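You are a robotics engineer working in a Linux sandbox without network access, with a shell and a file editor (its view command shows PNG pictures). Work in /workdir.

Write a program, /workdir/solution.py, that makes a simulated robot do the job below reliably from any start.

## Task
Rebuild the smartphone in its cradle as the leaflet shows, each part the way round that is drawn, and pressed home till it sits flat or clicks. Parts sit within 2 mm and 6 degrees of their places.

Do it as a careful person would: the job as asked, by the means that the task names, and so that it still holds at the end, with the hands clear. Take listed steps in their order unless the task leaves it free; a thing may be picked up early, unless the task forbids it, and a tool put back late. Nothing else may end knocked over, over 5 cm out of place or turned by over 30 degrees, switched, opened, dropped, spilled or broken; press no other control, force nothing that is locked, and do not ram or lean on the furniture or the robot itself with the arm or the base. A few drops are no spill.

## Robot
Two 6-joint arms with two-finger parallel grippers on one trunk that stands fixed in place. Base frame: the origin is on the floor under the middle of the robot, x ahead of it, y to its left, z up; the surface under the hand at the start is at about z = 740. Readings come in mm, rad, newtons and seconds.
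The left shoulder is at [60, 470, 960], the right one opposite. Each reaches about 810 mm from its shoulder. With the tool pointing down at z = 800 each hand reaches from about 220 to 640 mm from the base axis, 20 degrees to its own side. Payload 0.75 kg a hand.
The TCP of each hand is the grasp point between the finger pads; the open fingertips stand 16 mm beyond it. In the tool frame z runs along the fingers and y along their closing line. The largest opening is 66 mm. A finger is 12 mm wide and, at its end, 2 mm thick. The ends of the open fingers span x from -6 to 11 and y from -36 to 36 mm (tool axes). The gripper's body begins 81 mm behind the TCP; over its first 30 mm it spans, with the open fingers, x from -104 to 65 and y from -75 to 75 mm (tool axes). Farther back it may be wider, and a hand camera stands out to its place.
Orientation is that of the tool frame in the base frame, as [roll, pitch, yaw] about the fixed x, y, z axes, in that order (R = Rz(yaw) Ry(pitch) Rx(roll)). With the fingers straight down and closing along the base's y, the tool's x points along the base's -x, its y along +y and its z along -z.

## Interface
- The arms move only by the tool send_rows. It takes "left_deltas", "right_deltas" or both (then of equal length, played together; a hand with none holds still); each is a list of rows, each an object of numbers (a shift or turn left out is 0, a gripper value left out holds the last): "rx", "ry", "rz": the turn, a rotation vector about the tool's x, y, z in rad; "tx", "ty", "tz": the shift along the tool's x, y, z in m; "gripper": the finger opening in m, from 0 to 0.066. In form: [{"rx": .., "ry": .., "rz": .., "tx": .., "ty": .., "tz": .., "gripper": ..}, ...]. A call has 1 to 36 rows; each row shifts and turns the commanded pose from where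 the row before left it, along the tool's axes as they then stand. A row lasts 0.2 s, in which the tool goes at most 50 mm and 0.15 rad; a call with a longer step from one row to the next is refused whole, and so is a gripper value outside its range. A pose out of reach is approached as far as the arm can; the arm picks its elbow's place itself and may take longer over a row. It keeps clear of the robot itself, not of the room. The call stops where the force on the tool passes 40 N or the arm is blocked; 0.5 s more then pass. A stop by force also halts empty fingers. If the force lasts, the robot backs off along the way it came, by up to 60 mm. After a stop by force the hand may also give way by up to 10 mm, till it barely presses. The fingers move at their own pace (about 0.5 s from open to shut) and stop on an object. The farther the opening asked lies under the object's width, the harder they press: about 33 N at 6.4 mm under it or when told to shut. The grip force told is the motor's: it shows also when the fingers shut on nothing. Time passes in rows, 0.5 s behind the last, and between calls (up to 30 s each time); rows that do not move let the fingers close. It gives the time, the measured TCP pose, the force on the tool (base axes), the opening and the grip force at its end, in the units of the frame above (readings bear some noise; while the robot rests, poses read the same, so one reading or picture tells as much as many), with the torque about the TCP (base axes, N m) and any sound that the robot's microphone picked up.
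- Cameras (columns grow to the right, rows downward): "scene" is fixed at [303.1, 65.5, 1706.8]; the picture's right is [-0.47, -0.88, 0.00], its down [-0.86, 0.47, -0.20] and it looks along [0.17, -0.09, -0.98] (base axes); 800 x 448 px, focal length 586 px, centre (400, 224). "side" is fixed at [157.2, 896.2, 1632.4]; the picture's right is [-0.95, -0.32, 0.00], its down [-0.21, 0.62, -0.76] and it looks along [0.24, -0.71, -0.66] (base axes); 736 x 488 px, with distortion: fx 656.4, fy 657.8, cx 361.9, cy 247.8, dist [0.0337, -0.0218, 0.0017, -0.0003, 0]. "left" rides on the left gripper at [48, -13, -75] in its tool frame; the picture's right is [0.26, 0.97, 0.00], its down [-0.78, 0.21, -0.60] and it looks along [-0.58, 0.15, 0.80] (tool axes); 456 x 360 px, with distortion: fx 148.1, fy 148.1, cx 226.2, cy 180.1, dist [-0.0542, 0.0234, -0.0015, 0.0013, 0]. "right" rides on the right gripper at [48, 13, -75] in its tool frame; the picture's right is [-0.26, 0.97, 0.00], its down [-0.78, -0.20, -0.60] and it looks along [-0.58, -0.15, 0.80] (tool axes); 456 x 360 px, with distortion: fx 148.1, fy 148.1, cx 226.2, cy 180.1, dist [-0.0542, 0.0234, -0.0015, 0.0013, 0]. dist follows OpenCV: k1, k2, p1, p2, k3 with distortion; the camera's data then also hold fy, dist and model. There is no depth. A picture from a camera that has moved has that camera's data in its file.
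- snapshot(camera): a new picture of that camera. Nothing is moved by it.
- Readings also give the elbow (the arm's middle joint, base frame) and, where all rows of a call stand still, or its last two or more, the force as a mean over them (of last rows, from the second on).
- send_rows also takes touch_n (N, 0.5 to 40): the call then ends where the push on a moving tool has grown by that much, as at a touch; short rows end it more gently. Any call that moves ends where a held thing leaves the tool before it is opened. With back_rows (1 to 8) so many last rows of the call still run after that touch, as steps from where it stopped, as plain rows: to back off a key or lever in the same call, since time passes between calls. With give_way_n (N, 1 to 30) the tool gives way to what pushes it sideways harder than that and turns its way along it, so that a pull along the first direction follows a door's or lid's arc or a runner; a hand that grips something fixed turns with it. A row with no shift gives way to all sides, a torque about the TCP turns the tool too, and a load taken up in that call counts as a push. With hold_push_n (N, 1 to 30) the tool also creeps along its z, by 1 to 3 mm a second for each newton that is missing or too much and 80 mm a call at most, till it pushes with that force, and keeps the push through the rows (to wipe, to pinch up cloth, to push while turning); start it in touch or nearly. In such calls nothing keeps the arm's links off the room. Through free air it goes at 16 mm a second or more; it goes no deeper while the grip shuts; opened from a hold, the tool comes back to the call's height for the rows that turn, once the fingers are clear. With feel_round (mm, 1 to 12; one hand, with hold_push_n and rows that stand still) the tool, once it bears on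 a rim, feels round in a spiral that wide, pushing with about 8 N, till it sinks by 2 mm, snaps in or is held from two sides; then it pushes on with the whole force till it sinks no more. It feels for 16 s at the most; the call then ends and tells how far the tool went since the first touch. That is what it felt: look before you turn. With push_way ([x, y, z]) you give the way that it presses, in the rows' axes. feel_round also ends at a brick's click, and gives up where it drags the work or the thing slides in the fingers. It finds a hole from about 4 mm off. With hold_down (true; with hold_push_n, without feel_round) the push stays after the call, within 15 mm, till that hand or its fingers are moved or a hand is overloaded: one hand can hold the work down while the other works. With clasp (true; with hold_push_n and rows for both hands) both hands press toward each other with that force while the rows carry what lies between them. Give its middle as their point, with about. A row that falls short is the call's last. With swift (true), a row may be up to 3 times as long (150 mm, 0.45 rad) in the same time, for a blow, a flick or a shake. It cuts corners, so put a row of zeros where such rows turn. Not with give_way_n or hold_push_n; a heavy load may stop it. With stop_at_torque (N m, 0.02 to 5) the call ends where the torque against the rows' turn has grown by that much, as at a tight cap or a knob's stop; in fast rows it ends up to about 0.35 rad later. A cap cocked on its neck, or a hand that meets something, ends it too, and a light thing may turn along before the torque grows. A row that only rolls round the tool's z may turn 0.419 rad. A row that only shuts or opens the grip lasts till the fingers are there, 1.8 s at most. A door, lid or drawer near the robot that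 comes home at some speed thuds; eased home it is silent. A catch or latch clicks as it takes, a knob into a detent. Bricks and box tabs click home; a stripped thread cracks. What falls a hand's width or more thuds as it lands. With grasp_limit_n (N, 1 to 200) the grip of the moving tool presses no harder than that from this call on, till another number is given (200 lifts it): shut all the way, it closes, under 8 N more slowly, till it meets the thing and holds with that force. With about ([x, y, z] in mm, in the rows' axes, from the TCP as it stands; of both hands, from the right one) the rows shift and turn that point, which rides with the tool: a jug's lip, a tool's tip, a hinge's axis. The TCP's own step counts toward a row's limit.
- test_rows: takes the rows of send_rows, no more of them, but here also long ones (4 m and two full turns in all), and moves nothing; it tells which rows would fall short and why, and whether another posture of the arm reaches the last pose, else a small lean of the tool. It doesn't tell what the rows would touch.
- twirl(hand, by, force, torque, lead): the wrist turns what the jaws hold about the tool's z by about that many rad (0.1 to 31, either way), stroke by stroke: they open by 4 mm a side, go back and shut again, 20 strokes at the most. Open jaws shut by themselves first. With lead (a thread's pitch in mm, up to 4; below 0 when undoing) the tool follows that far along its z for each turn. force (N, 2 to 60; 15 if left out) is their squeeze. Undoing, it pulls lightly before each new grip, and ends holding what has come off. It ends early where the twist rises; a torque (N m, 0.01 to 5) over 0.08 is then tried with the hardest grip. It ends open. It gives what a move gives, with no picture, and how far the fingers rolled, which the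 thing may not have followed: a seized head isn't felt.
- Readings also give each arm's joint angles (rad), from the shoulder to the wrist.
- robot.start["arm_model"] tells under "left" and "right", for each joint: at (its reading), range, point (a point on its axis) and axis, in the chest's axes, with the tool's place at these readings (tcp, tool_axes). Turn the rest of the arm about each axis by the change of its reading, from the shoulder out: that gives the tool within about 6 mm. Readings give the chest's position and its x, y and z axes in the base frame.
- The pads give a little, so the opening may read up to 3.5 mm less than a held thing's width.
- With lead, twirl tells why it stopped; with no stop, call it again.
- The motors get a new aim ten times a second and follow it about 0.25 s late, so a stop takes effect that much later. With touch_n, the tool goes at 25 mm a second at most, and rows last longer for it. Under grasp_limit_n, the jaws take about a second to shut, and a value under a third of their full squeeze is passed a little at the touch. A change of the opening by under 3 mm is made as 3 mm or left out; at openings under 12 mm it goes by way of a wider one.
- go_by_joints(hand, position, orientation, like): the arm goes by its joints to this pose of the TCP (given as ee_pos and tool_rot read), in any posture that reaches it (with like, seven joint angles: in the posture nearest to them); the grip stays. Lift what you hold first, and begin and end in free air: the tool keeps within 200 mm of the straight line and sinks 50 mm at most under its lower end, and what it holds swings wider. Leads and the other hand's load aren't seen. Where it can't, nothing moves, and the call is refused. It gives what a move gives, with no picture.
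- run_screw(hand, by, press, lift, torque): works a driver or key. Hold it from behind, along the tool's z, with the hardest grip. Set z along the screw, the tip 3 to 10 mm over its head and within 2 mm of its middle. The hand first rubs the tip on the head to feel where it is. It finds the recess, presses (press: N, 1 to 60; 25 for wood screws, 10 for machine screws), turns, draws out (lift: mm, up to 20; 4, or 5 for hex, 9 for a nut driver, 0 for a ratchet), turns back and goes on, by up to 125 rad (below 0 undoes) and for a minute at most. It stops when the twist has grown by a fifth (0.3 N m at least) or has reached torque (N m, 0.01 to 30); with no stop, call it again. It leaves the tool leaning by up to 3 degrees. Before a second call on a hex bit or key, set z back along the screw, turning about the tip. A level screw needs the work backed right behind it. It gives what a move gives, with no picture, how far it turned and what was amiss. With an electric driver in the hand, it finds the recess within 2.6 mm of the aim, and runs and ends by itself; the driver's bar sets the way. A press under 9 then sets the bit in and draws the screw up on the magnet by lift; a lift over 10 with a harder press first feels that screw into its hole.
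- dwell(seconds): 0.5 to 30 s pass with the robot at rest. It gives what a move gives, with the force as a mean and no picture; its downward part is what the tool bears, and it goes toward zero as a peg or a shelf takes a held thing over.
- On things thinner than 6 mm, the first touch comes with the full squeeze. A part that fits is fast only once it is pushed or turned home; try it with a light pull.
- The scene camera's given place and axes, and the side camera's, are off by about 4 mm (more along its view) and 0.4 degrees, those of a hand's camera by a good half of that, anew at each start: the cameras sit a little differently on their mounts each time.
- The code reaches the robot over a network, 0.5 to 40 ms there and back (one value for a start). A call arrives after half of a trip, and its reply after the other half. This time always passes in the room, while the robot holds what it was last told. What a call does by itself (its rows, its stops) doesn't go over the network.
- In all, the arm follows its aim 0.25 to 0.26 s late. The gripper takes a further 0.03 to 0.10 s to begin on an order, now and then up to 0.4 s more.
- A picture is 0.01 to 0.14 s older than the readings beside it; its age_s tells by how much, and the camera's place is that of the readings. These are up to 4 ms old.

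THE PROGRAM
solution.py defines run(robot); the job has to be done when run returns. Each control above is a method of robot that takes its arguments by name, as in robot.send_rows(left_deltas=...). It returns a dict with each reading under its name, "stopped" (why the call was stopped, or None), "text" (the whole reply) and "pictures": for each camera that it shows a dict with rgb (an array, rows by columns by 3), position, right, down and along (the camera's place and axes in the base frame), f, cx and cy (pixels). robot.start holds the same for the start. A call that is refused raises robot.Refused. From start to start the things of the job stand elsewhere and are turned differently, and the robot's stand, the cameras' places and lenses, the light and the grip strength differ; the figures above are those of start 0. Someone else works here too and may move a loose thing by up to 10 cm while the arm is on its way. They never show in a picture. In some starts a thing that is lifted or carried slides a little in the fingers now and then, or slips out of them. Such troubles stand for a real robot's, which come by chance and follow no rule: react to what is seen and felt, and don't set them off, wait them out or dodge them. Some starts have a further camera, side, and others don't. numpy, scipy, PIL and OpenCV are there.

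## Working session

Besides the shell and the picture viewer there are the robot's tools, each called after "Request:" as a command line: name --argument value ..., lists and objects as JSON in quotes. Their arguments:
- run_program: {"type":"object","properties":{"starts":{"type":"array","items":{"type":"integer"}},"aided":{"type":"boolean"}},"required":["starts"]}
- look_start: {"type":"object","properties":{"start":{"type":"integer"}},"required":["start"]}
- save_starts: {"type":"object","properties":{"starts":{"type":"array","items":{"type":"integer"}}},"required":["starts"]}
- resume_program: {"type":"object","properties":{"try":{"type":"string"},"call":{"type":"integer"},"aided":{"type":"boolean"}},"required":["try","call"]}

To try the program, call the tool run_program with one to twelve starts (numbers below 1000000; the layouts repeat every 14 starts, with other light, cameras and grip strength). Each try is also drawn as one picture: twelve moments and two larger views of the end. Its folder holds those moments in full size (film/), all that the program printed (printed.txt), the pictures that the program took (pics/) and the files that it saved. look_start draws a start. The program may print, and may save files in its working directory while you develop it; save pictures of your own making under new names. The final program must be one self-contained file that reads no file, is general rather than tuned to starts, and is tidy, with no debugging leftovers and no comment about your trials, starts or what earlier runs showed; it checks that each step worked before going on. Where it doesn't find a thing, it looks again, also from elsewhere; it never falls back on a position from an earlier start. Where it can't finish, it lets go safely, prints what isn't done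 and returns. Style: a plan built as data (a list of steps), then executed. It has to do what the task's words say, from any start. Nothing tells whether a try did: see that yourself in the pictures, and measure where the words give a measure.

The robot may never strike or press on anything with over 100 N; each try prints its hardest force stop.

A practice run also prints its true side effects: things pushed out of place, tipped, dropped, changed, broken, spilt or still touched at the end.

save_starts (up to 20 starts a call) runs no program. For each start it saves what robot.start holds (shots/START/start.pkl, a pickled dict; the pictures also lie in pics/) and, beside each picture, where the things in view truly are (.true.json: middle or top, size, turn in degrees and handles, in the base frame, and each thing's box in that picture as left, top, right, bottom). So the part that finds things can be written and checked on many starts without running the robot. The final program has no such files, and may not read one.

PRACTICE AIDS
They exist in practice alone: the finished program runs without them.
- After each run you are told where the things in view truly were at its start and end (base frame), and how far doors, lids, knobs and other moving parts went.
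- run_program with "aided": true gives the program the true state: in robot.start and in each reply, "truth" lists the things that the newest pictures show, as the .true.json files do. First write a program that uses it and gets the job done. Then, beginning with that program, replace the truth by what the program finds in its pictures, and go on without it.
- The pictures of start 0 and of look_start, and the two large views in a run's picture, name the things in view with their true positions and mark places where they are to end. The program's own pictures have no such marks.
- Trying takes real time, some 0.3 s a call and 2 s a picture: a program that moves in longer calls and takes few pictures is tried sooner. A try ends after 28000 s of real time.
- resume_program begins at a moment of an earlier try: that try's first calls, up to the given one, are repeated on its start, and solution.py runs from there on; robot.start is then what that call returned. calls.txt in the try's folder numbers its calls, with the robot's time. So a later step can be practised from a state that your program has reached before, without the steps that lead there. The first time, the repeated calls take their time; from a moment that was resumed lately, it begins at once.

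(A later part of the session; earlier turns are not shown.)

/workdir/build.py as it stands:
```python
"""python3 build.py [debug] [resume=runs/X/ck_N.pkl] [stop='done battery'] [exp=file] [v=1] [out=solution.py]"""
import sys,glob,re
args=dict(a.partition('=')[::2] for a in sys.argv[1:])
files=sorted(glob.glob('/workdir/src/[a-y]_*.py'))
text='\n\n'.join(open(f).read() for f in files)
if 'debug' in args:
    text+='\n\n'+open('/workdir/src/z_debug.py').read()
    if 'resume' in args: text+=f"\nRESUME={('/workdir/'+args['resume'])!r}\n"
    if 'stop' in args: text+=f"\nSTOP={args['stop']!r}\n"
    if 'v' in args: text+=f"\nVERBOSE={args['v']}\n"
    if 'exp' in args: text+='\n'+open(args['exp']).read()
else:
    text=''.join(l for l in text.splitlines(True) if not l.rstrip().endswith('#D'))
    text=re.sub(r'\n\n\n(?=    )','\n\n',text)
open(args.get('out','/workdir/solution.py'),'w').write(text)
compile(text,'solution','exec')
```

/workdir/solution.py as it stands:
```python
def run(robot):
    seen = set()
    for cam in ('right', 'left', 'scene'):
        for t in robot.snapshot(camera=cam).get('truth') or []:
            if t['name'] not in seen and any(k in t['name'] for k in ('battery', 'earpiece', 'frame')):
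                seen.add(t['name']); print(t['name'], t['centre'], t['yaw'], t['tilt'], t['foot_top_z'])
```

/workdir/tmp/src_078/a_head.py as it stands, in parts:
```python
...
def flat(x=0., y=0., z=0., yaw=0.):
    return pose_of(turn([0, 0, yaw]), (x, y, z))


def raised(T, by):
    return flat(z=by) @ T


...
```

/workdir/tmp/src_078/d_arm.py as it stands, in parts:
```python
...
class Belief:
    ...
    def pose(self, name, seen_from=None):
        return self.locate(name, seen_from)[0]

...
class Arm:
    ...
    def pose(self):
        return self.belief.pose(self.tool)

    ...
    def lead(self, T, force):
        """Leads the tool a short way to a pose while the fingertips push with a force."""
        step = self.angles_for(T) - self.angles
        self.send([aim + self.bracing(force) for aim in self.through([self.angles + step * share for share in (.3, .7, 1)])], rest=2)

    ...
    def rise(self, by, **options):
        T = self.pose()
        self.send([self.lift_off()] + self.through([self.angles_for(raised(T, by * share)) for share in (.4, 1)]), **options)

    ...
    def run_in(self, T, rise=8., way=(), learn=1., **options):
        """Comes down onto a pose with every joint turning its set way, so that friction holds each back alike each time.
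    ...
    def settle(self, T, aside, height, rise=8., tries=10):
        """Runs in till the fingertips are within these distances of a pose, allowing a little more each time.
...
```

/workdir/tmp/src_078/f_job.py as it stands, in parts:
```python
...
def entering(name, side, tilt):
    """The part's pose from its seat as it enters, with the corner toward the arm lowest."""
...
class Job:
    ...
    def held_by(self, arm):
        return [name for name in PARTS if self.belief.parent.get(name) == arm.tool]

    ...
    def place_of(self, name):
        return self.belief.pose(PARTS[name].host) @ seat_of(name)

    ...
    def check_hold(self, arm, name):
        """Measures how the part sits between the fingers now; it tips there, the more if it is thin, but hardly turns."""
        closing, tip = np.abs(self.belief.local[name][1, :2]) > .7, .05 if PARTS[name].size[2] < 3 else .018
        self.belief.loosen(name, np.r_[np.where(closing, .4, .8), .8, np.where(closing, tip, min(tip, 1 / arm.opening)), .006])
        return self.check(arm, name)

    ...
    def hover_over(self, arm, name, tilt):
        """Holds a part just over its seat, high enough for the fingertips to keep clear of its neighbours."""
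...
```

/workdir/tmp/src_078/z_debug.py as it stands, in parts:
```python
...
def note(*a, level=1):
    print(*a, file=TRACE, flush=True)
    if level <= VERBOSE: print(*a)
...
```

```bash
cd /workdir && grep "CK.*back cover" runs/080_start109/trace.txt; cat > tmp/xb.py <<'E'
def tell(job, tag):
    out = []
    for t in job.robot.truth:
        if any(k in t['name'] for k in ('battery', 'earpiece', 'frame', 'back')):
            out.append('%s %s y%d t%d' % (t['name'][-7:], [int(v) for v in t['centre']], t['yaw'], t['tilt']))
    note(tag, *out, level=-1)
def experiment(job):
    name = BACK
    arm = next(a for a in job.arms if job.held_by(a))
    tilt = np.zeros(2)
    for above in (18, 8):
        job.go(arm, raised(job.place_of(name) @ entering(name, SIDE[arm.hand], tilt) @ inv(job.belief.local[name]), above))
        job.check_hold(arm, name)
    T = job.place_of(name) @ entering(name, SIDE[arm.hand], tilt) @ inv(job.belief.local[name])
    arm.settle(raised(T, 7), 1., 1.5, tries=3)
    for dy in (2, -2, 1.2, -1.2):
        for k in range(3):
            miss = arm.run_in(flat(y=dy) @ T, learn=0)
            if k == 2: tell(job, f'land {dy} miss {miss.round(1)}')
    for dy in (1.5, -1.5, 2.5, -2.5):
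        job.hover_over(arm, name, tilt)
        tell(job, f'in')
        arm.lead(flat(y=dy) @ arm.pose(), np.zeros(3))
        tell(job, f'  side {dy}')
        arm.rise(3)
        tell(job, f'  up')
        arm.rise(6)
        tell(job, f'  out')
E
python3 build.py debug resume=runs/080_start109/ck_$(grep "CK.*held back cover" runs/080_start109/trace.txt | tail -1 | cut -d' ' -f2).pkl exp=tmp/xb.py v=-1; tail -3 solution.py; grep "^RESUME" solution.py
```

```text
CK 787 held back cover t=1357 truth [473.0, 385.0, 775.0] yaw 10.0 tilt 4 [767.0, 784.0]
CK 804 placed back cover t=1384 truth [540.0, 45.0, 768.0] yaw -90.0 tilt 0 [763.0, 772.0]
CK 819 placed back cover t=1407 truth [540.0, 45.0, 766.0] yaw -90.0 tilt 0 [762.0, 771.0]
CK 819 done back cover t=1407 truth [540.0, 45.0, 766.0] yaw -90.0 tilt 0 [762.0, 771.0]
        tell(job, f'  up')
        arm.rise(6)
        tell(job, f'  out')
RESUME = STOP = None
RESUME='/workdir/runs/080_start109/ck_787.pkl'
```

Request:
resume_program --try "080_start109" --call 787 --aided true

```text
start 109: the program ran to its end; ended at 1435 s after 45 calls; force stops 0; side effects: none; picture: runs/087_start109/film.png
truly, at the start (base frame, mm): screen frame middle [533.0, 211.0, 756.0], turned -79.0 degrees; earpiece middle [618.0, -237.0, 755.0], turned -80.0 degrees; loudspeaker middle [542.0, -124.0, 756.0], turned -80.0 degrees; vibration unit middle [564.0, -246.0, 756.0], turned -80.0 degrees; main board middle [398.0, 185.0, 755.0], turned -79.0 degrees; flat battery pack middle [381.0, 274.0, 756.0], turned -79.0 degrees; main camera middle [596.0, -115.0, 756.0], turned -80.0 degrees; wide camera middle [607.0, -176.0, 756.0], turned -80.0 degrees; charging socket block middle [553.0, -185.0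, 756.0], turned -80.0 degrees; chip shield middle [493.0, -161.0, 754.0], turned -80.0 degrees; card reader middle [505.0, -230.0, 754.0], turned -80.0 degrees; board cover middle [435.0, -161.0, 754.0], turned -80.0 degrees; speaker cover middle [451.0, -250.0, 754.0], turned -80.0 degrees; back cover middle [471.0, 386.0, 748.0], turned 10.0 degrees; module mat middle [523.0, -191.0, 746.0], turned -80.0 degrees; wide parts mat middle [473.0, 245.0, 746.0], turned -79.0 degrees
truly, at the end (base frame, mm): screen frame middle [540.0, 45.0, 761.0], turned -90.0 degrees; earpiece middle [595.0, 28.0, 764.0], turned -90.0 degrees; loudspeaker middle [488.0, 61.0, 765.0], turned -90.0 degrees; vibration unit middle [488.0, 24.0, 765.0], turned -90.0 degrees; main board middle [571.0, 45.0, 764.0], turned -90.0 degrees; flat battery pack middle [528.0, 46.0, 765.0], turned -90.0 degrees; main camera middle [594.0, 65.0, 766.0], turned -90.0 degrees; wide camera middle [595.0, 48.0, 765.0], turned -90.0 degrees; charging socket block middle [488.0, 40.0, 765.0], turned -91.0 degrees; chip shield middle [571.0, 57.0, 766.0], turned -91.0 degrees; card reader middle [571.0, 31.0, 766.0], turned -90.0 degrees; board cover middle [571.0, 45.0, 768.0], turned -90.0 degrees; speaker cover middle [488.0, 45.0, 768.0], turned -90.0 degrees; back cover middle [537.0, 43.0, 770.0], turned -90.0 degrees; wide parts mat middle [473.0, 245.0, 746.0], turned -79.0 degrees; wide plug middle [354.0, -458.0, 744.0], turned -90.0 degrees
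land 2 miss [-0.8  0.3 -2.5] n frame [540, 45, 761] y-90 t0 arpiece [596, 27, 764] y-90 t0 ry pack [529, 45, 765] y-90 t0 k cover [540, 47, 773] y-90 t1
land -2 miss [-0.9  1.  -3.1] n frame [540, 45, 761] y-90 t0 arpiece [596, 27, 764] y-90 t0 ry pack [528, 45, 765] y-90 t0 k cover [540, 42, 774] y-90 t1
land 1.2 miss [-0.8 -0.4 -2.5] n frame [540, 45, 761] y-90 t0 arpiece [596, 27, 764] y-90 t0 ry pack [529, 45, 765] y-90 t0 k cover [540, 47, 773] y-90 t1
land -1.2 miss [-0.8 -1.4 -1.1] n frame [540, 45, 761] y-90 t0 arpiece [596, 27, 764] y-90 t0 ry pack [529, 45, 765] y-90 t0 k cover [541, 45, 771] y-90 t0
in n frame [540, 45, 761] y-90 t0 arpiece [596, 28, 764] y-90 t0 ry pack [528, 46, 765] y-90 t0 k cover [539, 46, 773] y-90 t0
  side 1.5 n frame [540, 45, 761] y-90 t0 arpiece [596, 28, 764] y-90 t0 ry pack [528, 46, 765] y-90 t0 k cover [537, 46, 770] y-90 t0
  up n frame [540, 45, 761] y-90 t0 arpiece [595, 28, 764] y-90 t0 ry pack [528, 45, 765] y-90 t0 k cover [535, 46, 769] y-90 t1
  out n frame [540, 45, 761] y-90 t0 arpiece [595, 28, 764] y-90 t0 ry pack [528, 46, 765] y-90 t0 k cover [535, 46, 776] y-90 t1
in n frame [540, 45, 761] y-90 t0 arpiece [595, 28, 764] y-90 t0 ry pack [528, 46, 765] y-90 t0 k cover [540, 46, 771] y-90 t0
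  side -1.5 n frame [540, 45, 761] y-90 t0 arpiece [595, 28, 764] y-90 t0 ry pack [528, 46, 765] y-90 t0 k cover [542, 44, 776] y-90 t1
  up n frame [540, 45, 761] y-90 t0 arpiece [595, 28, 764] y-90 t0 ry pack [528, 46, 765] y-90 t0 k cover [542, 44, 777] y-90 t1
  out n frame [540, 45, 761] y-90 t0 arpiece [595, 28, 764] y-90 t0 ry pack [528, 46, 765] y-90 t0 k cover [542, 43, 785] y-90 t1
^^^
  File "solution.py", line 1434, in hover_over
    arm.settle(raised(T, lift + 5), 1., 1.5, tries=3)
    ~~~~~~~~~~^^^^^^^^^^^^^^^^^^^^^^^^^^^^^^^^^^^^^^^
  File "solution.py", line 808, in settle
    miss = self.run_in(T, rise, learn=.4 if i else .7) / (1 + .08 * i)
           ~~~~~~~~~~~^^^^^^^^^^^^^^^^^^^^^^^^^^^^^^^^
  File "solution.py", line 792, in run_in
    ran = self.send([self.lift_off()] + self.through([*way] + [goal - share * run for share in (1, .7, .35, 0)]), **options)
  File "solution.py", line 735, in send
    if not self.call(list(rows), **options):
           ~~~~~~~~~^^^^^^^^^^^^^^^^^^^^^^^
  File "solution.py", line 714, in call
    raise Dropped
<run_path>.Dropped

END calls 832 pictures 2 cpu 2
```

```bash
cd /workdir && cat > solution.py <<'E'
def run(robot):
    s = robot.start
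    print(s['right_ee_pos'], s['right_tool_rot'], s['right_grip_width'], s['right_wrist_force'], s.get('heard'))
    for t in robot.snapshot(camera='right').get('truth') or []:
        if 'vib' in t['name'] or 'frame' in t['name']: print(t['name'], t['centre'], t['yaw'], t['tilt'], t['foot_top_z'])
E
```

```text
(no output)
```

Request:
resume_program --try "079_start110" --call 260 --aided true

```text
start 110: the program ran to its end; ended at 437 s after 1 calls; force stops 0; side effects: sp motor is still touched; picture: runs/088_start110/film.png
truly, at the start (base frame, mm): screen frame middle [522.0, 227.0, 756.0], turned -100.0 degrees; earpiece middle [538.0, -220.0, 755.0], turned -104.0 degrees; loudspeaker middle [515.0, -86.0, 756.0], turned -104.0 degrees; vibration unit middle [484.0, -207.0, 756.0], turned -104.0 degrees; main board middle [387.0, 252.0, 755.0], turned -100.0 degrees; flat battery pack middle [403.0, 340.0, 756.0], turned -100.0 degrees; main camera middle [568.0, -100.0, 756.0], turned -104.0 degrees; wide camera middle [553.0, -160.0, 756.0], turned -104.0 degrees; charging socket block middle [499.0, -146.0, 756.0], turned -104.0 degrees; chip shield middle [455.0, -99.0, 754.0], turned -104.0 degrees; card reader middle [438.0, -167.0, 754.0], turned -104.0 degrees; board cover middle [402.0, -75.0, 754.0], turned -104.0 degrees; speaker cover middle [380.0, -162.0, 754.0], turned -104.0 degrees; back cover middle [548.0, 382.0, 749.0], turned -79.0 degrees; module mat middle [470.0, -139.0, 746.0], turned -104.0 degrees; wide parts mat middle [479.0, 281.0, 746.0], turned -100.0 degrees
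truly, at the end (base frame, mm): screen frame middle [540.0, 45.0, 761.0], turned -90.0 degrees; earpiece middle [595.0, 27.0, 764.0], turned -90.0 degrees; loudspeaker middle [515.0, -86.0, 756.0], turned -104.0 degrees; vibration unit middle [487.0, 23.0, 766.0], turned -91.0 degrees; main board middle [387.0, 252.0, 755.0], turned -100.0 degrees; flat battery pack middle [403.0, 340.0, 756.0], turned -100.0 degrees; main camera middle [594.0, 64.0, 766.0], turned -90.0 degrees; wide camera middle [595.0, 48.0, 765.0], turned -90.0 degrees; charging socket block middle [499.0, -146.0, 756.0], turned -104.0 degrees; chip shield middle [455.0, -99.0, 754.0], turned -104.0 degrees; card reader middle [438.0, -167.0, 754.0], turned -104.0 degrees; board cover middle [402.0, -75.0, 754.0], turned -104.0 degrees; speaker cover middle [380.0, -162.0, 754.0], turned -104.0 degrees; back cover middle [548.0, 382.0, 749.0], turned -79.0 degrees; module mat middle [470.0, -139.0, 746.0], turned -104.0 degrees; wide parts mat middle [479.0, 281.0, 746.0], turned -100.0 degrees
[478.6, 24.6, 779.4] [-3.019, -0.583, -0.002] 9.9 [-3.6, -6.3, 2.0] None
screen frame [540.0, 45.0, 761.0] -90.0 0 [758.0, 765.0]
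vibration unit [487.0, 23.0, 766.0] -91.0 9 [762.0, 770.0]
```

Request:
resume_program --try "079_start110" --call 262 --aided true

```text
start 110: the program ran to its end; ended at 439 s after 1 calls; force stops 0; side effects: none; picture: runs/089_start110/film.png
truly, at the start (base frame, mm): screen frame middle [522.0, 227.0, 756.0], turned -100.0 degrees; earpiece middle [538.0, -220.0, 755.0], turned -104.0 degrees; loudspeaker middle [515.0, -86.0, 756.0], turned -104.0 degrees; vibration unit middle [484.0, -207.0, 756.0], turned -104.0 degrees; main board middle [387.0, 252.0, 755.0], turned -100.0 degrees; flat battery pack middle [403.0, 340.0, 756.0], turned -100.0 degrees; main camera middle [568.0, -100.0, 756.0], turned -104.0 degrees; wide camera middle [553.0, -160.0, 756.0], turned -104.0 degrees; charging socket block middle [499.0, -146.0, 756.0], turned -104.0 degrees; chip shield middle [455.0, -99.0, 754.0], turned -104.0 degrees; card reader middle [438.0, -167.0, 754.0], turned -104.0 degrees; board cover middle [402.0, -75.0, 754.0], turned -104.0 degrees; speaker cover middle [380.0, -162.0, 754.0], turned -104.0 degrees; back cover middle [548.0, 382.0, 749.0], turned -79.0 degrees; module mat middle [470.0, -139.0, 746.0], turned -104.0 degrees; wide parts mat middle [479.0, 281.0, 746.0], turned -100.0 degrees
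truly, at the end (base frame, mm): screen frame middle [540.0, 45.0, 761.0], turned -90.0 degrees; earpiece middle [595.0, 27.0, 764.0], turned -90.0 degrees; loudspeaker middle [515.0, -86.0, 756.0], turned -104.0 degrees; vibration unit middle [488.0, 21.0, 767.0], turned -100.0 degrees; main board middle [387.0, 252.0, 755.0], turned -100.0 degrees; flat battery pack middle [403.0, 340.0, 756.0], turned -100.0 degrees; main camera middle [594.0, 64.0, 766.0], turned -90.0 degrees; wide camera middle [595.0, 48.0, 765.0], turned -90.0 degrees; charging socket block middle [499.0, -146.0, 756.0], turned -104.0 degrees; chip shield middle [455.0, -99.0, 754.0], turned -104.0 degrees; card reader middle [438.0, -167.0, 754.0], turned -104.0 degrees; board cover middle [402.0, -75.0, 754.0], turned -104.0 degrees; speaker cover middle [380.0, -162.0, 754.0], turned -104.0 degrees; back cover middle [548.0, 382.0, 749.0], turned -79.0 degrees; module mat middle [470.0, -139.0, 746.0], turned -104.0 degrees; wide parts mat middle [479.0, 281.0, 746.0], turned -100.0 degrees
[478.9, 23.2, 778.1] [-3.026, -0.576, -0.005] 20.1 [-1.3, -2.2, 1.8] None
screen frame [540.0, 45.0, 761.0] -90.0 0 [758.0, 765.0]
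vibration unit [488.0, 21.0, 767.0] -100.0 90 [762.0, 773.0]
```

```bash
cd /workdir && for f in runs/0{4,5,6,7,8}*/trace.txt; do grep -H "CK.* dropped" $f | sed 's/runs.//; s/.trace.txt:CK [0-9]* dropped//; s/t=[0-9]* truth//; s/\.0//g'; done | awk '{print}' | cut -c1-100 | tail -120
```

```text
043_start20 board cover  [429, -129, 754] yaw -100 tilt 0 [753, 754]
048_start28 screen frame  [563, 177, 753] yaw -92 tilt 14 [743, 764]
049_start42 screen frame  [540, 43, 763] yaw -90 tilt 4 [758, 768]
049_start42 screen frame  [541, 40, 763] yaw -88 tilt 4 [758, 769]
049_start42 screen frame  [540, 45, 761] yaw -90 tilt 0 [758, 765]
049_start42 main board  [462, 175, 748] yaw -91 tilt 0 [746, 750]
056_start50 screen frame  [473, 67, 747] yaw -78 tilt 7 [740, 755]
056_start50 battery  [530, -57, 766] yaw -91 tilt 2 [762, 770]
058_start55 main board  [578, 99, 753] yaw -82 tilt 26 [740, 766]
058_start55 board cover  [519, 25, 768] yaw -90 tilt 0 [767, 769]
058_start57 board cover  [529, 28, 768] yaw -87 tilt 0 [767, 769]
061_start65 speaker cover  [433, 65, 741] yaw -87 tilt 0 [740, 742]
061_start69 card reader  [372, -33, 741] yaw 56 tilt 180 [740, 743]
074_start73 battery  [528, 47, 766] yaw -96 tilt 2 [762, 769]
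074_start73 battery  [530, 40, 766] yaw -88 tilt 2 [762, 770]
074_start73 battery  [530, 42, 766] yaw -89 tilt 2 [762, 770]
074_start73 battery  [528, 43, 766] yaw -89 tilt 2 [762, 769]
074_start74 main board  [477, 84, 747] yaw -83 tilt 11 [740, 754]
074_start75 battery  [396, -5, 743] yaw -91 tilt 0 [740, 745]
074_start79 screen frame  [530, 224, 756] yaw -88 tilt 0 [753, 760]
074_start82 battery  [413, 68, 743] yaw -90 tilt 0 [740, 745]
074_start82 back cover  [538, 43, 770] yaw -89 tilt 6 [763, 778]
075_start94 back cover  [388, 88, 749] yaw -77 tilt 4 [740, 758]
078_start95 wide camera  [499, -18, 743] yaw -92 tilt 0 [740, 746]
080_start109 card reader  [515, -266, 747] yaw -80 tilt 0 [746, 749]
080_start110 battery  [529, 43, 766] yaw -90 tilt 2 [762, 769]
080_start110 back cover  [537, 49, 770] yaw -88 tilt 8 [761, 778]
```

```bash
cd /workdir; ls; ls src tmp dev | head -150; wc -l src/*
```

```text
build.py
dev
pics
runs
shots
solution.py
src
start0
tmp
dev:
__pycache__
arm0.py
base.py
cam.py
cell.py
core.py
dbg.py
edit.py
geo.py
kin.py
model.py
offline.py
plot.py
skills.py
vis.py

src:
a_head.py
b_models.py
c_match.py
d_arm.py
e_sight.py
f_job.py
z_debug.py

tmp:
PG.pkl
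a.png
a1.py
acc_036_start16.pkl
acc_036_start23.pkl
args.txt
b.png
b1.py
bite.py
bk.py
bt1.py
c.png
c1.py
c2.py
c3.py
c4.py
c5.py
cases.pkl
crop.py
d1.py
dr.py
dr2.py
dr3.py
e.py
e1.py
e2.py
e3.py
e4.py
e5.py
e_nudge.py
e_watch.py
ed.py
f1.py
f2.pkl
f2.py
f3.pkl
f3.py
f4.py
f5.py
flip1.py
fp1.py
fp2.py
g0.py
g1.py
g2.py
g3.py
g4.py
h1.py
hold.py
hold2.py
hold3.py
hold4.py
ins.py
k1.pkl
k1.py
k2.py
k3.py
like.py
m1.py
m2.py
m3.py
m4.py
m5.py
mont.py
o0.txt
o1.py
o1.txt
o2.py
o3.py
o4.py
o5.py
o6.py
o7.py
o8.py
p1.py
p2.py
p3.py
p4.py
part_bcov.png
part_ear.png
part_loud.png
part_main.png
part_reader.png
part_scov.png
part_shield.png
part_sock.png
part_vib.png
part_wide.png
pk1.py
pk2.py
plan.py
plan2.py
pr.py
pr1.py
q1.py
q2.py
raw.py
reach.py
s.sh
s1.py
seated.pkl
sh1.py
sol.py
solution_079.py
spy.py
src_029
src_030
src_043
src_048
src_049
src_058
src_061
src_066
src_074
src_075
src_078
sum.py
sw1.py
sw2.py
t1.py
t2.py
t3.py
t4.py
   71 src/a_head.py
  180 src/b_models.py
  257 src/c_match.py
  298 src/d_arm.py
  174 src/e_sight.py
  654 src/f_job.py
   74 src/z_debug.py
 1708 total
```

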